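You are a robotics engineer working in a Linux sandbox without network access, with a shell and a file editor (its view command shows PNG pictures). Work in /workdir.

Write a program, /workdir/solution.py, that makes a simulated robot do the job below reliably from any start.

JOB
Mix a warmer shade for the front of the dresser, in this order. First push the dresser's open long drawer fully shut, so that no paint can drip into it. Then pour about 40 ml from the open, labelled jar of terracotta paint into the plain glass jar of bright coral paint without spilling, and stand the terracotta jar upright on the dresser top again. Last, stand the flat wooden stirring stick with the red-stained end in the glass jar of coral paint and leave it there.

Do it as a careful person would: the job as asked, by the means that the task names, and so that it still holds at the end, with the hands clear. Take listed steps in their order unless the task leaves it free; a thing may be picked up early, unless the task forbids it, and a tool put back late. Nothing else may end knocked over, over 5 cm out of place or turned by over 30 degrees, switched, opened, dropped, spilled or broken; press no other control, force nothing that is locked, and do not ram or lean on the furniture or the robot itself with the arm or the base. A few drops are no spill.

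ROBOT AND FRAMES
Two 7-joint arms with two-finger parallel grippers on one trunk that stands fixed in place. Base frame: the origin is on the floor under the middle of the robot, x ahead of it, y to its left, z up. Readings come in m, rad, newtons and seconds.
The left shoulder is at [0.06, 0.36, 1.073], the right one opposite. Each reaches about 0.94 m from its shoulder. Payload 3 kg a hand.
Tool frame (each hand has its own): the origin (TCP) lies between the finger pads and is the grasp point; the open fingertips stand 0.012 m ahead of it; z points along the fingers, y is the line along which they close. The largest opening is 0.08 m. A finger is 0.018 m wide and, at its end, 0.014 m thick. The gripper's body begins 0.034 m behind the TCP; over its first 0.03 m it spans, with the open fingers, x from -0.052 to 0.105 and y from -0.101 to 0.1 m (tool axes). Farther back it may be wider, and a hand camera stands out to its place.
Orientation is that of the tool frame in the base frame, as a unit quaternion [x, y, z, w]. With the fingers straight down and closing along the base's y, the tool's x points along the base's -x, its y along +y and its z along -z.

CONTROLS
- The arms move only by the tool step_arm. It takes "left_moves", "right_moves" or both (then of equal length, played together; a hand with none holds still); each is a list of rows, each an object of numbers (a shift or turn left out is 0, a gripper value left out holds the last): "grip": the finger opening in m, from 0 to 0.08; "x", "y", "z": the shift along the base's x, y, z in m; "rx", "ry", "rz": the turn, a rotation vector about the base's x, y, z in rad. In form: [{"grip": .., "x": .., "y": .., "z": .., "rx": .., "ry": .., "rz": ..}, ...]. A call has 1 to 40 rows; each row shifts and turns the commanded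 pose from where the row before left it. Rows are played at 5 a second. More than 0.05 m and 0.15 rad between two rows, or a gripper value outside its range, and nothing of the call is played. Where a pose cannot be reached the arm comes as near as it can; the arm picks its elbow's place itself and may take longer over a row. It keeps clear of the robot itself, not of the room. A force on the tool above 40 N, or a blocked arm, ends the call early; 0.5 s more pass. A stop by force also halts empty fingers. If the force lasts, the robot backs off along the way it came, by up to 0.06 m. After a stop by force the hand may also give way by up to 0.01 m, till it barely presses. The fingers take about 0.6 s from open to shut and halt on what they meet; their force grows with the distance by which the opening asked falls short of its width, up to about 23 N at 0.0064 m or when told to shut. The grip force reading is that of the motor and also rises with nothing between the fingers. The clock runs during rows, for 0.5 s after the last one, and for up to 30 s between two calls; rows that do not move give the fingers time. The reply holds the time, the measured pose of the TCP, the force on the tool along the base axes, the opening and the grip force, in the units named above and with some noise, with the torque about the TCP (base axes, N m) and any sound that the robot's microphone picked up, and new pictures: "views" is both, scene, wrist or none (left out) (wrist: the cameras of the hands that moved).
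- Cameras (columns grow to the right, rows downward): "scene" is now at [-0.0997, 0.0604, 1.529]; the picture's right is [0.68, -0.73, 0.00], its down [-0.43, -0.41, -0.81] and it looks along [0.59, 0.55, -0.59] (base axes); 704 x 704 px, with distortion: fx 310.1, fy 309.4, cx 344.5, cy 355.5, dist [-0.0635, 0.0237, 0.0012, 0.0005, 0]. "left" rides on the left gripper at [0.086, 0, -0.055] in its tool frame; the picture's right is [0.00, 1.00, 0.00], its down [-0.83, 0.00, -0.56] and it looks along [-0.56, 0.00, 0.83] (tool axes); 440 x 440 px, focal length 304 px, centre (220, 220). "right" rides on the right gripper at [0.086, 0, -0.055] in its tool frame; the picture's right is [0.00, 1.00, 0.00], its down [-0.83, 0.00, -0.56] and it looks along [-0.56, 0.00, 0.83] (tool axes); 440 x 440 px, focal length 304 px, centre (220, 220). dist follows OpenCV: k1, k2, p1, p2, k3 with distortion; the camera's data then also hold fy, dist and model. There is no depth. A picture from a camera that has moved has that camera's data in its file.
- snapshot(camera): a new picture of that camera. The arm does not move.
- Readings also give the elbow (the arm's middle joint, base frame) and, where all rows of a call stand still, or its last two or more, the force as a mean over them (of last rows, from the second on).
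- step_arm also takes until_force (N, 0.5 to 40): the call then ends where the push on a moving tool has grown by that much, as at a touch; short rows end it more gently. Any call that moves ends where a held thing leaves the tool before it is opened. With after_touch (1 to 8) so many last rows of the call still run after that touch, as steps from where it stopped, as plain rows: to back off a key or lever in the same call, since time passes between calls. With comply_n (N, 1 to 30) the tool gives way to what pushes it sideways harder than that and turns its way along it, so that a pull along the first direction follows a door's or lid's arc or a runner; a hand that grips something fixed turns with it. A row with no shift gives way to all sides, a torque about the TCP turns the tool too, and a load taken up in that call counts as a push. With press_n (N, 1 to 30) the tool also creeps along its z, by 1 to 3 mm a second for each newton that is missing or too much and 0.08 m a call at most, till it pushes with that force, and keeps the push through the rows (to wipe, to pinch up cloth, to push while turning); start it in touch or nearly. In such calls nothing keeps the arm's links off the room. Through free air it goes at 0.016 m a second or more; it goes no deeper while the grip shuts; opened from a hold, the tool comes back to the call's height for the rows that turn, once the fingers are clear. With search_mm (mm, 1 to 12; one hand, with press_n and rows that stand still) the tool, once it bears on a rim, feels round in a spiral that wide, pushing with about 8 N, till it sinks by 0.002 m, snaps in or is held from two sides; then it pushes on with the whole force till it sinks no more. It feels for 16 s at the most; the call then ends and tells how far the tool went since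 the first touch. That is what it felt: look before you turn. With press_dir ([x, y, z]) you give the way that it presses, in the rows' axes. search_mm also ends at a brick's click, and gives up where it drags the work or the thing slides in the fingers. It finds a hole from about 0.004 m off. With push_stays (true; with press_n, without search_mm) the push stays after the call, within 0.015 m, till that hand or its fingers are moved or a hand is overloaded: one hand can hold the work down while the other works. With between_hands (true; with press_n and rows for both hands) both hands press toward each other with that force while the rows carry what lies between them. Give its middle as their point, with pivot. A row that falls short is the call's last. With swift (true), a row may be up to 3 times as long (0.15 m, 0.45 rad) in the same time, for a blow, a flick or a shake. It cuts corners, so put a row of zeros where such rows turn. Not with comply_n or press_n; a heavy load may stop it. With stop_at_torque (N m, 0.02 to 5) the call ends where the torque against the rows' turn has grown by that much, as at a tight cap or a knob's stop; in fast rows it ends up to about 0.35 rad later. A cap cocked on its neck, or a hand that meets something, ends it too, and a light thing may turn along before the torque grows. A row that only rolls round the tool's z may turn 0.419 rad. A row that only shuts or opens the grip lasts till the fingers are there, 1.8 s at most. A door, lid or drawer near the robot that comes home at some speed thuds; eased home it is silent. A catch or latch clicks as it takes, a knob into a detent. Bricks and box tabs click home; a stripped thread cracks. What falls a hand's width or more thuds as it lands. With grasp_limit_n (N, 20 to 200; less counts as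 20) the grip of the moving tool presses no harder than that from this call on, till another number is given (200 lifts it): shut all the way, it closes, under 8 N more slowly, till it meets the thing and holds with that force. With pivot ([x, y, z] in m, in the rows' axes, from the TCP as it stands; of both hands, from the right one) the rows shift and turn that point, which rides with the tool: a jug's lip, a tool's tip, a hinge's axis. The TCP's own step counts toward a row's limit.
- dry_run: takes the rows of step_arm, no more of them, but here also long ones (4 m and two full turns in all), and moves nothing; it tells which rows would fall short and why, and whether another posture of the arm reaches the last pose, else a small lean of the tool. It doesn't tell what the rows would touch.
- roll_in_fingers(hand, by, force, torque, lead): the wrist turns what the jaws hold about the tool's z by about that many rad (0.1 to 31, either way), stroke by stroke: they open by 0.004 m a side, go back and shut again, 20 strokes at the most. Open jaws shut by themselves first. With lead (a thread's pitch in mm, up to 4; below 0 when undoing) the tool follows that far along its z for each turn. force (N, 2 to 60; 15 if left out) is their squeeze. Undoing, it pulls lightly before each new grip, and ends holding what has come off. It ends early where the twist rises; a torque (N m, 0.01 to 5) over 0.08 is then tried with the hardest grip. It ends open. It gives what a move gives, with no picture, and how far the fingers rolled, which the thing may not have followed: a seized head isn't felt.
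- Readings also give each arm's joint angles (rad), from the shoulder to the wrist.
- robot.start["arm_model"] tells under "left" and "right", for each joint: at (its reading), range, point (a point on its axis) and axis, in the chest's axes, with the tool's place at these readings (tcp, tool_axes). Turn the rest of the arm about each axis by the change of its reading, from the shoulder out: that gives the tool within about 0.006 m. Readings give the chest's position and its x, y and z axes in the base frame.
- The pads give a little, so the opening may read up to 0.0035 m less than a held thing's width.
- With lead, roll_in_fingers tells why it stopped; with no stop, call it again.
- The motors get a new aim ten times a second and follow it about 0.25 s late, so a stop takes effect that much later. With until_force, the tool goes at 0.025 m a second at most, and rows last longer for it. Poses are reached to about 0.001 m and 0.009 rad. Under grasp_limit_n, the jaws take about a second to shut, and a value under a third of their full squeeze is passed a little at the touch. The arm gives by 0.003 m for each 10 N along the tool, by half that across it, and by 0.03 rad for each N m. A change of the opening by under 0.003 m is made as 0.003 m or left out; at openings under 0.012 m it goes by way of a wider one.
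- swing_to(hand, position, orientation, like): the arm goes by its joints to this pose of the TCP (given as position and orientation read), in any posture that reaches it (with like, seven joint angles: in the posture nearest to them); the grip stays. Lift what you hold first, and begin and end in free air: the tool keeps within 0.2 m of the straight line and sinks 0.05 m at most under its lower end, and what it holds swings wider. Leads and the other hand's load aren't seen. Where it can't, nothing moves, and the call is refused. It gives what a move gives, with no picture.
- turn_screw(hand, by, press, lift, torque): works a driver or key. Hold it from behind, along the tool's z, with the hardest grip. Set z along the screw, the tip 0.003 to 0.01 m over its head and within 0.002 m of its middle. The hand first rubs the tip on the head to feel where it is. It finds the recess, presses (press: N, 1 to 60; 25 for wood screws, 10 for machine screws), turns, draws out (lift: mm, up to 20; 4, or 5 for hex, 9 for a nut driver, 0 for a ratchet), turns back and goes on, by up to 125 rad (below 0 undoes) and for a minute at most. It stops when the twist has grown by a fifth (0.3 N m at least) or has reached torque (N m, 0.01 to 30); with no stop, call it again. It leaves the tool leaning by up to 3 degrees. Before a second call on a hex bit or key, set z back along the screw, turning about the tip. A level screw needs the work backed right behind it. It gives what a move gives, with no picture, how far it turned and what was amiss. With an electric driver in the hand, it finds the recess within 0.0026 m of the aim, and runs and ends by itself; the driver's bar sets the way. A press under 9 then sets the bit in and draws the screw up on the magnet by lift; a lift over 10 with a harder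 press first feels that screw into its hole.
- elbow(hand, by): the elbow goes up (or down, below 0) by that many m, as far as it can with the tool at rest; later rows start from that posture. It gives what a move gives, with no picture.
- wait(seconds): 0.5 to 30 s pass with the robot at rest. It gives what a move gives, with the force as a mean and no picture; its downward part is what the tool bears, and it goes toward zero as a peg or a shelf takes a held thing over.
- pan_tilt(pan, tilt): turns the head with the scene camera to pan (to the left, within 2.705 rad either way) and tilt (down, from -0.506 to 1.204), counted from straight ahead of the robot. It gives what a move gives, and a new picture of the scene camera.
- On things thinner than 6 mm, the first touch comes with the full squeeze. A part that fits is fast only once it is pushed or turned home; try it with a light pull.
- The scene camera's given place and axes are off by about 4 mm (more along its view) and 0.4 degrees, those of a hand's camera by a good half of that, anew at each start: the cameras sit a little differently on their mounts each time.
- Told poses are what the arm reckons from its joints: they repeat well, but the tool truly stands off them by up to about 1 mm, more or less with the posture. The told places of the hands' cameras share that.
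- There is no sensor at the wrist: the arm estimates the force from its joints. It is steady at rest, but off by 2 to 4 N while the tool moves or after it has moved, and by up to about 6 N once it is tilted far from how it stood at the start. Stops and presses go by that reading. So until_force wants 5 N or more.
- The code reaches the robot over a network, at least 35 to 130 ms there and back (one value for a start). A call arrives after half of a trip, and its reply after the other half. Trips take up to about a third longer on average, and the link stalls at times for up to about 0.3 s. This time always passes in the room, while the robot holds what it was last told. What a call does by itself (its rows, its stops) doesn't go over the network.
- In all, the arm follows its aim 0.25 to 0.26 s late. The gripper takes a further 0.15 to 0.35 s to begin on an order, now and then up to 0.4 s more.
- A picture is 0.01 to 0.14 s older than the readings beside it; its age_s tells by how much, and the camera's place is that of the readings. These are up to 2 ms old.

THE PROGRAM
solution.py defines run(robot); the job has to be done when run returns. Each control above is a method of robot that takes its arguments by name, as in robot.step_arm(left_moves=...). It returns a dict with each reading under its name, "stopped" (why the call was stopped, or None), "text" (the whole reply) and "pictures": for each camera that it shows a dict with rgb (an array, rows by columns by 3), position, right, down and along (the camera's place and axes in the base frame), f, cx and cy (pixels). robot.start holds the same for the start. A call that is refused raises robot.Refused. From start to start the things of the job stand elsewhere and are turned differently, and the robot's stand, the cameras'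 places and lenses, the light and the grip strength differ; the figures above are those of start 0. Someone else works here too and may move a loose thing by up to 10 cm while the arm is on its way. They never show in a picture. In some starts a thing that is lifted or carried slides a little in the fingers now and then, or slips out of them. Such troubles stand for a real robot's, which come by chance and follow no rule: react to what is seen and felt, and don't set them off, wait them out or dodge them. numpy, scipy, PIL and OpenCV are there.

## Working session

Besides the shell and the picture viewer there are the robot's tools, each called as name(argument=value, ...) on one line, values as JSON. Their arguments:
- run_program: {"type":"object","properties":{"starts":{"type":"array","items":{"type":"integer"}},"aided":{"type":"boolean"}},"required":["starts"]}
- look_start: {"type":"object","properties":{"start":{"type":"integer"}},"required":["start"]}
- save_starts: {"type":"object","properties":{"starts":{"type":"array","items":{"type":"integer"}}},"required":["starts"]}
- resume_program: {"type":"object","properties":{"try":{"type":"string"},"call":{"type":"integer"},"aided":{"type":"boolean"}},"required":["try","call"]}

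Start 0 reads:
time: 0.0
left_position: [0.3488, 0.5289, 1.2499]
left_orientation: [-0.001, 1.0, 0.0, 0.001]
left_wrist_force: [0.0, 0.0, 0.0]
left_wrist_torque: [0.0, 0.0, 0.0]
left_width: 0.0801
left_gripper_force: 0.0
left_joint angles: [-0.391, -0.691, -0.093, 2.246, -0.058, 1.583, -0.461]
left_elbow: [-0.0711, 0.3141, 1.3689]
right_position: [0.4771, 0.09, 1.2301]
right_orientation: [0.0, 1.0, 0.0, 0.0]
right_wrist_force: [0.0, 0.0, 0.0]
right_wrist_torque: [0.0, 0.0, 0.0]
right_width: 0.0801
right_gripper_force: 0.1
right_joint angles: [0.74, 0.183, 0.096, 1.424, -0.017, 1.534, 0.834]
right_elbow: [0.157, -0.2611, 1.3691]
chest position: [0.0001, -0.0, 1.073]
chest axes: [[1.0, 0.0004, 0.0], [-0.0004, 1.0, 0.0], [0.0, 0.0, 1.0]]
head pan, tilt: [0.754, 0.635]
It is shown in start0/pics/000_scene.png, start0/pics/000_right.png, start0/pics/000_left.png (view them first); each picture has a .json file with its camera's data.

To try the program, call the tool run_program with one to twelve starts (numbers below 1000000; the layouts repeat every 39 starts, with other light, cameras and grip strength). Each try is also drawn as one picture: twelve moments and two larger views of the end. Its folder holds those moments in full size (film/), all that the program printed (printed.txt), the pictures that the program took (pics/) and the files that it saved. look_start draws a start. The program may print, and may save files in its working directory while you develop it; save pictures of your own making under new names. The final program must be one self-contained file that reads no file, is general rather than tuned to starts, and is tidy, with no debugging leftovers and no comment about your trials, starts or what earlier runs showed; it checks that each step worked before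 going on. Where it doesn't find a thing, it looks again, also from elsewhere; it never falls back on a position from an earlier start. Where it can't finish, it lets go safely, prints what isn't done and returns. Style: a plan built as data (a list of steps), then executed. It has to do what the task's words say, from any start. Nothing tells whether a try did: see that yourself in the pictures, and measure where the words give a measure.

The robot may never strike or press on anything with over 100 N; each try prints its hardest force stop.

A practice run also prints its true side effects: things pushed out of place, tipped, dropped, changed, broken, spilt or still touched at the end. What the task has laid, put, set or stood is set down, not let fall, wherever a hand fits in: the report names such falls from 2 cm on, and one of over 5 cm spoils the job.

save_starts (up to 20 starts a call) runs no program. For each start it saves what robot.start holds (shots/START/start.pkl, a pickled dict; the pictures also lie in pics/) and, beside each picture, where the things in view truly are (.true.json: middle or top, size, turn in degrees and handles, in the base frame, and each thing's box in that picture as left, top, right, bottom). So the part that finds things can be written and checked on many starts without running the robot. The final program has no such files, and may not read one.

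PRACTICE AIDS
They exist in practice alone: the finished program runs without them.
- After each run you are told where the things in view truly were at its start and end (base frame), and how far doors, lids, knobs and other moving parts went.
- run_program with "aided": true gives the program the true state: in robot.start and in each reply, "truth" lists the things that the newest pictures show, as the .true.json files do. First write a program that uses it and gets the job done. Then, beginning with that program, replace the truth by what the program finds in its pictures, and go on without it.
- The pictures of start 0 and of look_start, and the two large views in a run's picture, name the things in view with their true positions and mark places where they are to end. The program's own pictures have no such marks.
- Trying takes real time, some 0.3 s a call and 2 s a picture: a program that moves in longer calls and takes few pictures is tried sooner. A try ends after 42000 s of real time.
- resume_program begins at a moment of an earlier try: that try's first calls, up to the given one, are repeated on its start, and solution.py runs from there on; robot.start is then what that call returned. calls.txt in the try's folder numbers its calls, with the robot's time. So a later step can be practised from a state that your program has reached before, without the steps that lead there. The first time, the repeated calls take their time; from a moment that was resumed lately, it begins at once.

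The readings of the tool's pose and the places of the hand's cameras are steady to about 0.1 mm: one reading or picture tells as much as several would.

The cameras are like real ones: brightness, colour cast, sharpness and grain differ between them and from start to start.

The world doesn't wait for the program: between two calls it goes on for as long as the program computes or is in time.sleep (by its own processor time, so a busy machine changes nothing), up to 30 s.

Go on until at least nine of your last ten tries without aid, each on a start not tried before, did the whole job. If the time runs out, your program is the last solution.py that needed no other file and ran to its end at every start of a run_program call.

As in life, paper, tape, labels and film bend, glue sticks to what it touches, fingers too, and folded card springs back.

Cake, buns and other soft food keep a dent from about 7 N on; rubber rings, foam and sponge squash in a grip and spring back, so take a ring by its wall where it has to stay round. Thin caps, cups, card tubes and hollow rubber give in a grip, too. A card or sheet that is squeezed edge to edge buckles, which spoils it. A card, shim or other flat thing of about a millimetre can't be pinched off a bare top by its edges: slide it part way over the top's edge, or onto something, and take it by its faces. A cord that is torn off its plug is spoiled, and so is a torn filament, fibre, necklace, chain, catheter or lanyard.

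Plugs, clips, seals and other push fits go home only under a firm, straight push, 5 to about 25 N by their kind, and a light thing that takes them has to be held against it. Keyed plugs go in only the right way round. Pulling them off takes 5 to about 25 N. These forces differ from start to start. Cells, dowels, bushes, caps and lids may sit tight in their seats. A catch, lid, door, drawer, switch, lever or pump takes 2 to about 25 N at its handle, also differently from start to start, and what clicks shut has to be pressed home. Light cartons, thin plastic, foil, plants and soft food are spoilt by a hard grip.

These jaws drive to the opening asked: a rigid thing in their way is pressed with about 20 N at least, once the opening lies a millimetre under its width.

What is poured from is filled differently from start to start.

```bash
cd /workdir; ls -laR . | head -50; for f in start0/pics/*.json; do echo $f; cat $f; echo; done; nproc; python3 -c "import cv2, scipy, numpy; print(cv2.__version__, scipy.__version__, numpy.__version__)"
```

```text
.:
total 16
drwxr-xr-x  4 agent agent 4096 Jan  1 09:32 .
drwxr-xr-x 22 root  root  4096 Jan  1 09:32 ..
drwxr-xr-x  2 agent agent 4096 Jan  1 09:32 pics
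drwxr-xr-x  3 agent agent 4096 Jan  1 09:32 start0

./pics:
total 8
drwxr-xr-x 2 agent agent 4096 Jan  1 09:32 .
drwxr-xr-x 4 agent agent 4096 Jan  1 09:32 ..

./start0:
total 12
drwxr-xr-x 3 agent agent 4096 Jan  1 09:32 .
drwxr-xr-x 4 agent agent 4096 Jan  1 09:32 ..
drwxr-xr-x 2 agent agent 4096 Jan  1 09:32 pics

./start0/pics:
total 1408
drwxr-xr-x 2 agent agent   4096 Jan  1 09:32 .
drwxr-xr-x 3 agent agent   4096 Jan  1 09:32 ..
-rw-r--r-- 1 agent agent    194 Jan  1  1970 000_left.json
-rw-r--r-- 1 agent agent 311549 Jan  1  1970 000_left.png
-rw-r--r-- 1 agent agent    195 Jan  1  1970 000_right.json
-rw-r--r-- 1 agent agent 331200 Jan  1  1970 000_right.png
-rw-r--r-- 1 agent agent    273 Jan  1  1970 000_scene.json
-rw-r--r-- 1 agent agent 773098 Jan  1  1970 000_scene.png
start0/pics/000_left.json
{"position": [0.2624, 0.529, 1.3042], "right": [-0.0027, 1.0, -0.0014], "down": [0.8258, 0.003, 0.5639], "along": [0.5639, 0.0003, -0.8258], "f": 303.9, "cx": 220.0, "cy": 220.0, "age_s": 0.036}
start0/pics/000_right.json
{"position": [0.3911, 0.0895, 1.2847], "right": [-0.0005, 1.0, -0.0018], "down": [0.827, 0.0014, 0.5622], "along": [0.5622, -0.0012, -0.827], "f": 303.9, "cx": 220.0, "cy": 220.0, "age_s": 0.027}
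start0/pics/000_scene.json
{"position": [-0.0997, 0.0604, 1.529], "right": [0.6845, -0.729, 0.0], "down": [-0.4325, -0.4061, -0.805], "along": [0.5868, 0.551, -0.5933], "f": 310.1, "cx": 344.5, "cy": 355.5, "fy": 309.4, "dist": [-0.0635, 0.0237, 0.0012, 0.0005, 0], "model": "radial", "age_s": 0.035}
2
4.12.0 1.16.1 2.3.5
```

View /workdir/start0/pics/000_scene.png

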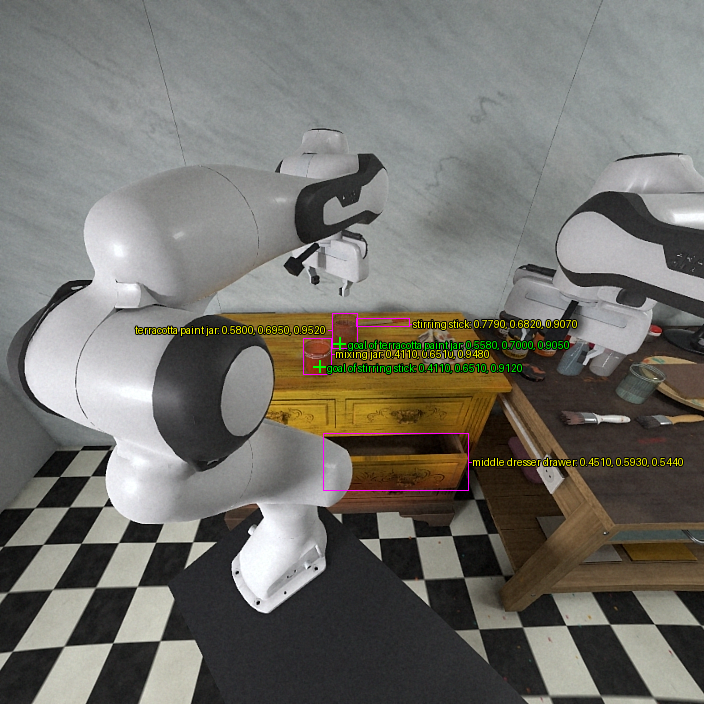

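View /workdir/start0/pics/000_right.png

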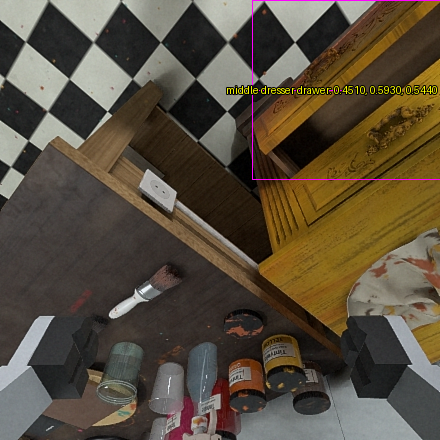

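View /workdir/start0/pics/000_left.png

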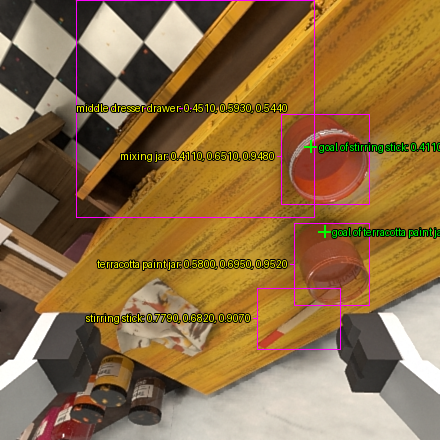

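save_starts(starts=[0,1,2,3,4,5,6,7,8,9,10,11,12,13,14,15,16,17,18,19])

```text
shots/0: start.pkl, pics/000_scene.true.json, pics/000_right.true.json, pics/000_left.true.json
shots/1: start.pkl, pics/000_scene.true.json, pics/000_right.true.json, pics/000_left.true.json
shots/2: start.pkl, pics/000_scene.true.json, pics/000_right.true.json, pics/000_left.true.json
shots/3: start.pkl, pics/000_scene.true.json, pics/000_right.true.json, pics/000_left.true.json
shots/4: start.pkl, pics/000_scene.true.json, pics/000_right.true.json, pics/000_left.true.json
shots/5: start.pkl, pics/000_scene.true.json, pics/000_right.true.json, pics/000_left.true.json
shots/6: start.pkl, pics/000_scene.true.json, pics/000_right.true.json, pics/000_left.true.json
shots/7: start.pkl, pics/000_scene.true.json, pics/000_right.true.json, pics/000_left.true.json
shots/8: start.pkl, pics/000_scene.true.json, pics/000_right.true.json, pics/000_left.true.json
shots/9: start.pkl, pics/000_scene.true.json, pics/000_right.true.json, pics/000_left.true.json
shots/10: start.pkl, pics/000_scene.true.json, pics/000_right.true.json, pics/000_left.true.json
shots/11: start.pkl, pics/000_scene.true.json, pics/000_right.true.json, pics/000_left.true.json
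shots/12: start.pkl, pics/000_scene.true.json, pics/000_right.true.json, pics/000_left.true.json
shots/13: start.pkl, pics/000_scene.true.json, pics/000_right.true.json, pics/000_left.true.json
shots/14: start.pkl, pics/000_scene.true.json, pics/000_right.true.json, pics/000_left.true.json
shots/15: start.pkl, pics/000_scene.true.json, pics/000_right.true.json, pics/000_left.true.json
shots/16: start.pkl, pics/000_scene.true.json, pics/000_right.true.json, pics/000_left.true.json
shots/17: start.pkl, pics/000_scene.true.json, pics/000_right.true.json, pics/000_left.true.json
shots/18: start.pkl, pics/000_scene.true.json, pics/000_right.true.json, pics/000_left.true.json
shots/19: start.pkl, pics/000_scene.true.json, pics/000_right.true.json, pics/000_left.true.json
```

look_start(start=1)

```text
time: 0.0
left_position: [0.4735, 0.1066, 1.225]
left_orientation: [0.0, 1.0, 0.0, 0.0]
left_wrist_force: [0.0, 0.0, 0.0]
left_wrist_torque: [0.0, 0.0, 0.0]
left_width: 0.08
left_gripper_force: 0.0
left_joint angles: [0.4, -0.241, 0.133, 1.939, 0.031, 1.442, 0.524]
left_elbow: [0.0591, 0.348, 1.3989]
right_position: [0.4608, -0.341, 1.296]
right_orientation: [0.0, 1.0, 0.0, 0.0]
right_wrist_force: [0.0, 0.0, 0.0]
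right_wrist_torque: [0.0, 0.0, 0.0]
right_width: 0.08
right_gripper_force: 0.1
right_joint angles: [0.047, -0.452, 0.0, 1.951, 0.0, 1.642, 0.047]
right_elbow: [-0.004, -0.3628, 1.3929]
chest position: [0.0, 0.0002, 1.073]
chest axes: [[1.0, -0.0002, 0.0], [0.0002, 1.0, 0.0], [0.0, 0.0, 1.0]]
head pan, tilt: [-0.077, 0.923]
pictures: runs/002_start1/pics/000_scene.png, runs/002_start1/pics/000_right.png, runs/002_start1/pics/000_left.png
```

```bash
cd /workdir; cat shots/0/pics/000_scene.true.json; echo; cat shots/0/pics/000_left.true.json; echo; python3 -c "
import pickle
d=pickle.load(open('shots/0/start.pkl','rb'))
for k,v in d.items():
    if k!='pictures': print(k, repr(v))
print({k:{a:(b if a!='rgb' else b.shape) for a,b in v.items()} for k,v in d['pictures'].items()})
"
```

```text
{"time_s": 0.0, "things": [{"name": "middle dresser drawer", "centre": [0.451, 0.593, 0.544], "handles": [[0.479, 0.303, 0.538], [0.162, 0.62, 0.538]], "moves": "slides", "axis": [-0.71, -0.71, 0.0], "now": 0.1, "shut_open": [0.0, 0.3], "box": [323, 433, 468, 490]}, {"name": "terracotta paint jar", "centre": [0.58, 0.695, 0.952], "size": [0.089, 0.087, 0.094], "yaw": 136.0, "tilt": 0, "foot_top_z": [0.905, 0.999], "box": [332, 313, 357, 348]}, {"name": "mixing jar", "centre": [0.411, 0.651, 0.948], "size": [0.084, 0.082, 0.085], "yaw": 166.0, "tilt": 0, "foot_top_z": [0.905, 0.99], "box": [303, 338, 331, 374]}, {"name": "dresser top", "top": [0.558, 0.7, 0.905], "size": [0.96, 0.4], "yaw": -45.0}, {"name": "stirring stick", "centre": [0.779, 0.682, 0.907], "size": [0.22, 0.022, 0.004], "yaw": -35.0, "tilt": 0, "foot_top_z": [0.905, 0.909], "box": [356, 318, 409, 326]}]}
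{"time_s": 0.0, "things": [{"name": "middle dresser drawer", "centre": [0.451, 0.593, 0.544], "handles": [[0.479, 0.303, 0.538], [0.162, 0.62, 0.538]], "moves": "slides", "axis": [-0.71, -0.71, 0.0], "now": 0.1, "shut_open": [0.0, 0.3], "box": [76, 0, 314, 217]}, {"name": "terracotta paint jar", "centre": [0.58, 0.695, 0.952], "size": [0.089, 0.087, 0.094], "yaw": 136.0, "tilt": 0, "foot_top_z": [0.905, 0.999], "box": [294, 223, 369, 305]}, {"name": "mixing jar", "centre": [0.411, 0.651, 0.948], "size": [0.084, 0.082, 0.085], "yaw": 166.0, "tilt": 0, "foot_top_z": [0.905, 0.99], "box": [281, 114, 369, 204]}, {"name": "dresser top", "top": [0.558, 0.7, 0.905], "size": [0.96, 0.4], "yaw": -45.0}, {"name": "stirring stick", "centre": [0.779, 0.682, 0.907], "size": [0.22, 0.022, 0.004], "yaw": -35.0, "tilt": 0, "foot_top_z": [0.905, 0.909], "box": [257, 288, 340, 349]}]}
stopped None
text 'time: 0.0\nleft_position: [0.3488, 0.5289, 1.2499]\nleft_orientation: [-0.001, 1.0, 0.0, 0.001]\nleft_wrist_force: [0.0, 0.0, 0.0]\nleft_wrist_torque: [0.0, 0.0, 0.0]\nleft_width: 0.0801\nleft_gripper_force: 0.0\nleft_joint angles: [-0.391, -0.691, -0.093, 2.246, -0.058, 1.583, -0.461]\nleft_elbow: [-0.0711, 0.3141, 1.3689]\nright_position: [0.4771, 0.09, 1.2301]\nright_orientation: [0.0, 1.0, 0.0, 0.0]\nright_wrist_force: [0.0, 0.0, 0.0]\nright_wrist_torque: [0.0, 0.0, 0.0]\nright_width: 0.0801\nright_gripper_force: 0.1\nright_joint angles: [0.74, 0.183, 0.096, 1.424, -0.017, 1.534, 0.834]\nright_elbow: [0.157, -0.2611, 1.3691]\nchest position: [0.0001, -0.0, 1.073]\nchest axes: [[1.0, 0.0004, 0.0], [-0.0004, 1.0, 0.0], [0.0, 0.0, 1.0]]\nhead pan, tilt: [0.754, 0.635]'
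time 0.0
left_position [0.3488, 0.5289, 1.2499]
left_orientation [-0.001, 1.0, 0.0, 0.001]
left_wrist_force [0.0, 0.0, 0.0]
left_wrist_torque [0.0, 0.0, 0.0]
left_width 0.0801
left_gripper_force 0.0
left_joint angles [-0.391, -0.691, -0.093, 2.246, -0.058, 1.583, -0.461]
left_elbow [-0.0711, 0.3141, 1.3689]
right_position [0.4771, 0.09, 1.2301]
right_orientation [0.0, 1.0, 0.0, 0.0]
right_wrist_force [0.0, 0.0, 0.0]
right_wrist_torque [0.0, 0.0, 0.0]
right_width 0.0801
right_gripper_force 0.1
right_joint angles [0.74, 0.183, 0.096, 1.424, -0.017, 1.534, 0.834]
right_elbow [0.157, -0.2611, 1.3691]
chest position [0.0001, -0.0, 1.073]
chest axes [[1.0, 0.0004, 0.0], [-0.0004, 1.0, 0.0], [0.0, 0.0, 1.0]]
head pan, tilt [0.754, 0.635]
arm_model {'left': {'at': [-0.39043, -0.6908, -0.09198, 2.24554, -0.05794, 1.58301, -0.46024], 'range': [[-2.86234, 2.86234], [-1.72788, 1.72788], [-2.86234, 2.86234], [0.10472, 3.03687], [-2.86234, 2.86234], [-0.57596, 3.12414], [-3.64774, 2.07694]], 'point': [[0.06, 0.36, 0.0], [0.06, 0.36, 0.0], [-0.1262, 0.2834, 0.2435], [-0.0705, 0.3145, 0.2959], [0.27, 0.4895, 0.3836], [0.27, 0.4895, 0.3836], [0.3489, 0.5288, 0.2767]], 'axis': [[0.0, 0.0, -1.0], [-0.3805, 0.9248, 0.0], [0.5893, 0.2425, -0.7707], [-0.4444, 0.8939, -0.0585], [-0.895, -0.4458, -0.0139], [-0.4459, 0.8951, -0.0007], [-0.0019, -0.0002, 1.0]], 'slides': [False, False, False, False, False, False, False], 'tcp': [0.3491, 0.5288, 0.1767], 'tool_axes': [[-1.0, -0.0019, -0.0019], [-0.0019, 1.0, 0.0002], [0.0019, 0.0002, -1.0]]}, 'right': {'at': [0.73932, 0.18396, 0.09582, 1.42367, -0.01745, 1.53502, 0.83427], 'range': [[-2.86234, 2.86234], [-1.72788, 1.72788], [-2.86234, 2.86234], [0.10472, 3.03687], [-2.86234, 2.86234], [-0.57596, 3.12414], [-3.64774, 2.07694]], 'point': [[0.06, -0.36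, 0.0], [0.06, -0.36, 0.0], [0.1027, -0.3211, 0.3107], [0.1571, -0.2608, 0.2956], [0.4179, 0.0246, 0.3643], [0.4179, 0.0246, 0.3643], [0.477, 0.0898, 0.2572]], 'axis': [[0.0, 0.0, 1.0], [-0.6738, 0.739, 0.0], [0.1352, 0.1232, 0.9831], [-0.7402, 0.6722, 0.0175], [0.6714, 0.7402, -0.036], [-0.7407, 0.6718, 0.0], [-0.0002, -0.0002, -1.0]], 'slides': [False, False, False, False, False, False, False], 'tcp': [0.477, 0.0898, 0.1572], 'tool_axes': [[-1.0, 0.0002, 0.0002], [0.0002, 1.0, -0.0002], [-0.0002, -0.0002, -1.0]]}}
{'scene': {'position': array([-0.0997,  0.0604,  1.529 ]), 'right': array([ 0.6845, -0.729 ,  0.    ]), 'down': array([-0.4325, -0.4061, -0.805 ]), 'along': array([ 0.5868,  0.551 , -0.5933]), 'f': 310.1, 'cx': 344.5, 'cy': 355.5, 'fy': 309.4, 'dist': array([-0.0635,  0.0237,  0.0012,  0.0005,  0.    ]), 'model': 'radial', 'age_s': 0.035, 'rgb': (704, 704, 3)}, 'right': {'position': array([0.3911, 0.0895, 1.2847]), 'right': array([-5.0e-04,  1.0e+00, -1.8e-03]), 'down': array([0.827 , 0.0014, 0.5622]), 'along': array([ 0.5622, -0.0012, -0.827 ]), 'f': 303.9, 'cx': 220.0, 'cy': 220.0, 'age_s': 0.027, 'rgb': (440, 440, 3)}, 'left': {'position': array([0.2624, 0.529 , 1.3042]), 'right': array([-0.0027,  1.    , -0.0014]), 'down': array([0.8258, 0.003 , 0.5639]), 'along': array([ 5.639e-01,  3.000e-04, -8.258e-01]), 'f': 303.9, 'cx': 220.0, 'cy': 220.0, 'age_s': 0.036, 'rgb': (440, 440, 3)}}
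```

save_starts(starts=[20,21,22,23,24,25,26,27,28,29,30,31,32,33,34,35,36,37,38])

```text
shots/20: start.pkl, pics/000_scene.true.json, pics/000_right.true.json, pics/000_left.true.json
shots/21: start.pkl, pics/000_scene.true.json, pics/000_right.true.json, pics/000_left.true.json
shots/22: start.pkl, pics/000_scene.true.json, pics/000_right.true.json, pics/000_left.true.json
shots/23: start.pkl, pics/000_scene.true.json, pics/000_right.true.json, pics/000_left.true.json
shots/24: start.pkl, pics/000_scene.true.json, pics/000_right.true.json, pics/000_left.true.json
shots/25: start.pkl, pics/000_scene.true.json, pics/000_right.true.json, pics/000_left.true.json
shots/26: start.pkl, pics/000_scene.true.json, pics/000_right.true.json, pics/000_left.true.json
shots/27: start.pkl, pics/000_scene.true.json, pics/000_right.true.json, pics/000_left.true.json
shots/28: start.pkl, pics/000_scene.true.json, pics/000_right.true.json, pics/000_left.true.json
shots/29: start.pkl, pics/000_scene.true.json, pics/000_right.true.json, pics/000_left.true.json
shots/30: start.pkl, pics/000_scene.true.json, pics/000_right.true.json, pics/000_left.true.json
shots/31: start.pkl, pics/000_scene.true.json, pics/000_right.true.json, pics/000_left.true.json
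shots/32: start.pkl, pics/000_scene.true.json, pics/000_right.true.json, pics/000_left.true.json
shots/33: start.pkl, pics/000_scene.true.json, pics/000_right.true.json, pics/000_left.true.json
shots/34: start.pkl, pics/000_scene.true.json, pics/000_right.true.json, pics/000_left.true.json
shots/35: start.pkl, pics/000_scene.true.json, pics/000_right.true.json, pics/000_left.true.json
shots/36: start.pkl, pics/000_scene.true.json, pics/000_right.true.json, pics/000_left.true.json
shots/37: start.pkl, pics/000_scene.true.json, pics/000_right.true.json, pics/000_left.true.json
shots/38: start.pkl, pics/000_scene.true.json, pics/000_right.true.json, pics/000_left.true.json
```

View /workdir/runs/002_start1/pics/000_scene.png

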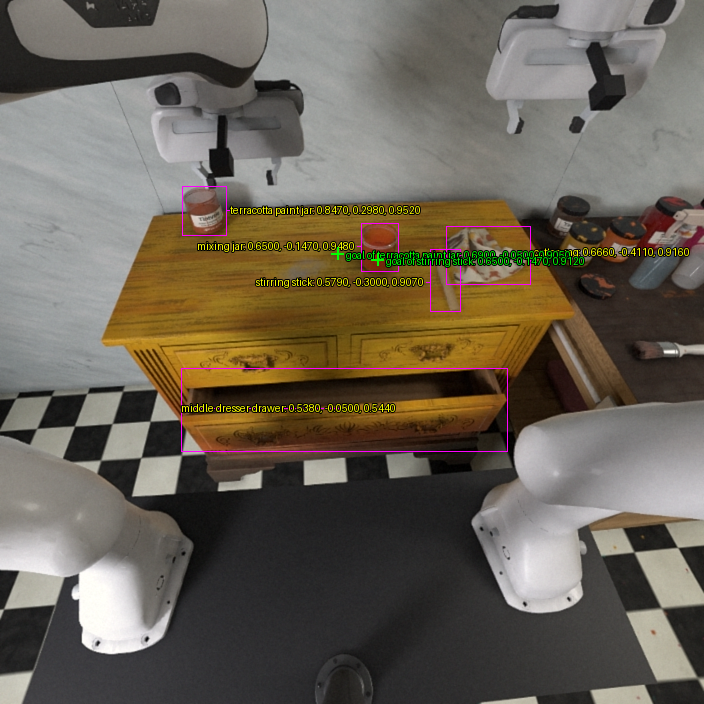

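```bash
cd /workdir; mkdir -p dev; cat > dev/tab.py <<'E'
import json,glob,pickle,numpy as np
for s in range(39):
    T={}
    for c in ['scene','left','right']:
        for t in json.load(open(f'shots/{s}/pics/000_{c}.true.json'))['things']: T.setdefault(t['name'],t)
    d=pickle.load(open(f'shots/{s}/start.pkl','rb'))
    top=T.get('dresser top')
    print(s,'top',top and (top['top'],top['size'],top['yaw']),'pt',d['head pan, tilt'],'L',d['left_position'],'R',d['right_position'])
    c=np.array(top['top'][:2]); a=np.radians(top['yaw']); 
    for n,t in T.items():
        if n=='dresser top': continue
        if 'drawer' in n:
            ax=np.array(t['axis'][:2]); ax/=np.linalg.norm(ax)
            print('    ',n,t['centre'],t['handles'],t['axis'],t['now'], 'handle rel',[(round(float((np.array(h[:2])-c)@ax),3),round(float((np.array(h[:2])-c)@np.array([ax[1],-ax[0]])),3)) for h in t['handles']])
    for n,t in T.items():
        if n=='dresser top' or 'drawer' in n: continue
        r=np.array(t['centre'][:2])-c
        print('    ',n,t['centre'],t['size'],t['yaw'],'rel out,left',round(r@ax,3),round(r@np.array([ax[1],-ax[0]]),3))
E
python3 dev/tab.py
```

```text
0 top ([0.558, 0.7, 0.905], [0.96, 0.4], -45.0) pt [0.754, 0.635] L [0.3488, 0.5289, 1.2499] R [0.4771, 0.09, 1.2301]
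     middle dresser drawer [0.451, 0.593, 0.544] [[0.479, 0.303, 0.538], [0.162, 0.62, 0.538]] [-0.71, -0.71, 0.0] 0.1 handle rel [(0.337, -0.225), (0.337, 0.223)]
     terracotta paint jar [0.58, 0.695, 0.952] [0.089, 0.087, 0.094] 136.0 rel out,left -0.012 -0.019
     mixing jar [0.411, 0.651, 0.948] [0.084, 0.082, 0.085] 166.0 rel out,left 0.139 0.069
     stirring stick [0.779, 0.682, 0.907] [0.22, 0.022, 0.004] -35.0 rel out,left -0.144 -0.169
1 top ([0.69, -0.05, 0.905], [0.96, 0.4], -90.0) pt [-0.077, 0.923] L [0.4735, 0.1066, 1.225] R [0.4608, -0.341, 1.296]
     middle dresser drawer [0.538, -0.05, 0.544] [[0.353, -0.274, 0.538], [0.353, 0.174, 0.538]] [-1.0, 0.0, 0.0] 0.1 handle rel [(0.337, -0.224), (0.337, 0.224)]
     terracotta paint jar [0.847, 0.298, 0.952] [0.089, 0.087, 0.094] -59.0 rel out,left -0.157 0.348
     mixing jar [0.65, -0.147, 0.948] [0.084, 0.082, 0.085] 32.0 rel out,left 0.04 -0.097
     stirring stick [0.579, -0.3, 0.907] [0.22, 0.022, 0.004] -1.0 rel out,left 0.111 -0.25Traceback (most recent call last):
  File "/workdir/dev/tab.py", line 18, in <module>
    print('    ',n,t['centre'],t['size'],t['yaw'],'rel out,left',round(r@ax,3),round(r@np.array([ax[1],-ax[0]]),3))
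                               ~^^^^^^^^
KeyError: 'size'
```

```bash
cd /workdir; cat > dev/mont.py <<'E'
import sys,cv2,numpy as np
def mont(files,cols,out,size=None,labels=None):
    ims=[]
    for i,f in enumerate(files):
        im=cv2.imread(f) if isinstance(f,str) else f.copy()
        if size: im=cv2.resize(im,(size,size) if np.isscalar(size) else size,interpolation=cv2.INTER_AREA if im.shape[0]>(size if np.isscalar(size) else size[1]) else cv2.INTER_CUBIC)
        if labels: cv2.putText(im,str(labels[i]),(4,16),0,0.5,(0,255,0),1,cv2.LINE_AA)
        ims.append(im)
    while len(ims)%cols: ims.append(np.zeros_like(ims[0]))
    cv2.imwrite(out,np.vstack([np.hstack(ims[i:i+cols]) for i in range(0,len(ims),cols)]))
if __name__=='__main__':
    out,cols,size=sys.argv[1],int(sys.argv[2]),int(sys.argv[3]); fs=sys.argv[4:]
    mont(fs,cols,out,size,[f[-32:] for f in fs])
E
ls shots/2/pics; python3 dev/mont.py dev/m1.png 4 470 $(for i in 2 3 4 5 6 7 8 9 10 11 12 13; do echo shots/$i/pics/000_scene.png; done)
```

```text
000_left.json
000_left.png
000_left.true.json
000_right.json
000_right.png
000_right.true.json
000_scene.json
000_scene.png
000_scene.true.json
```

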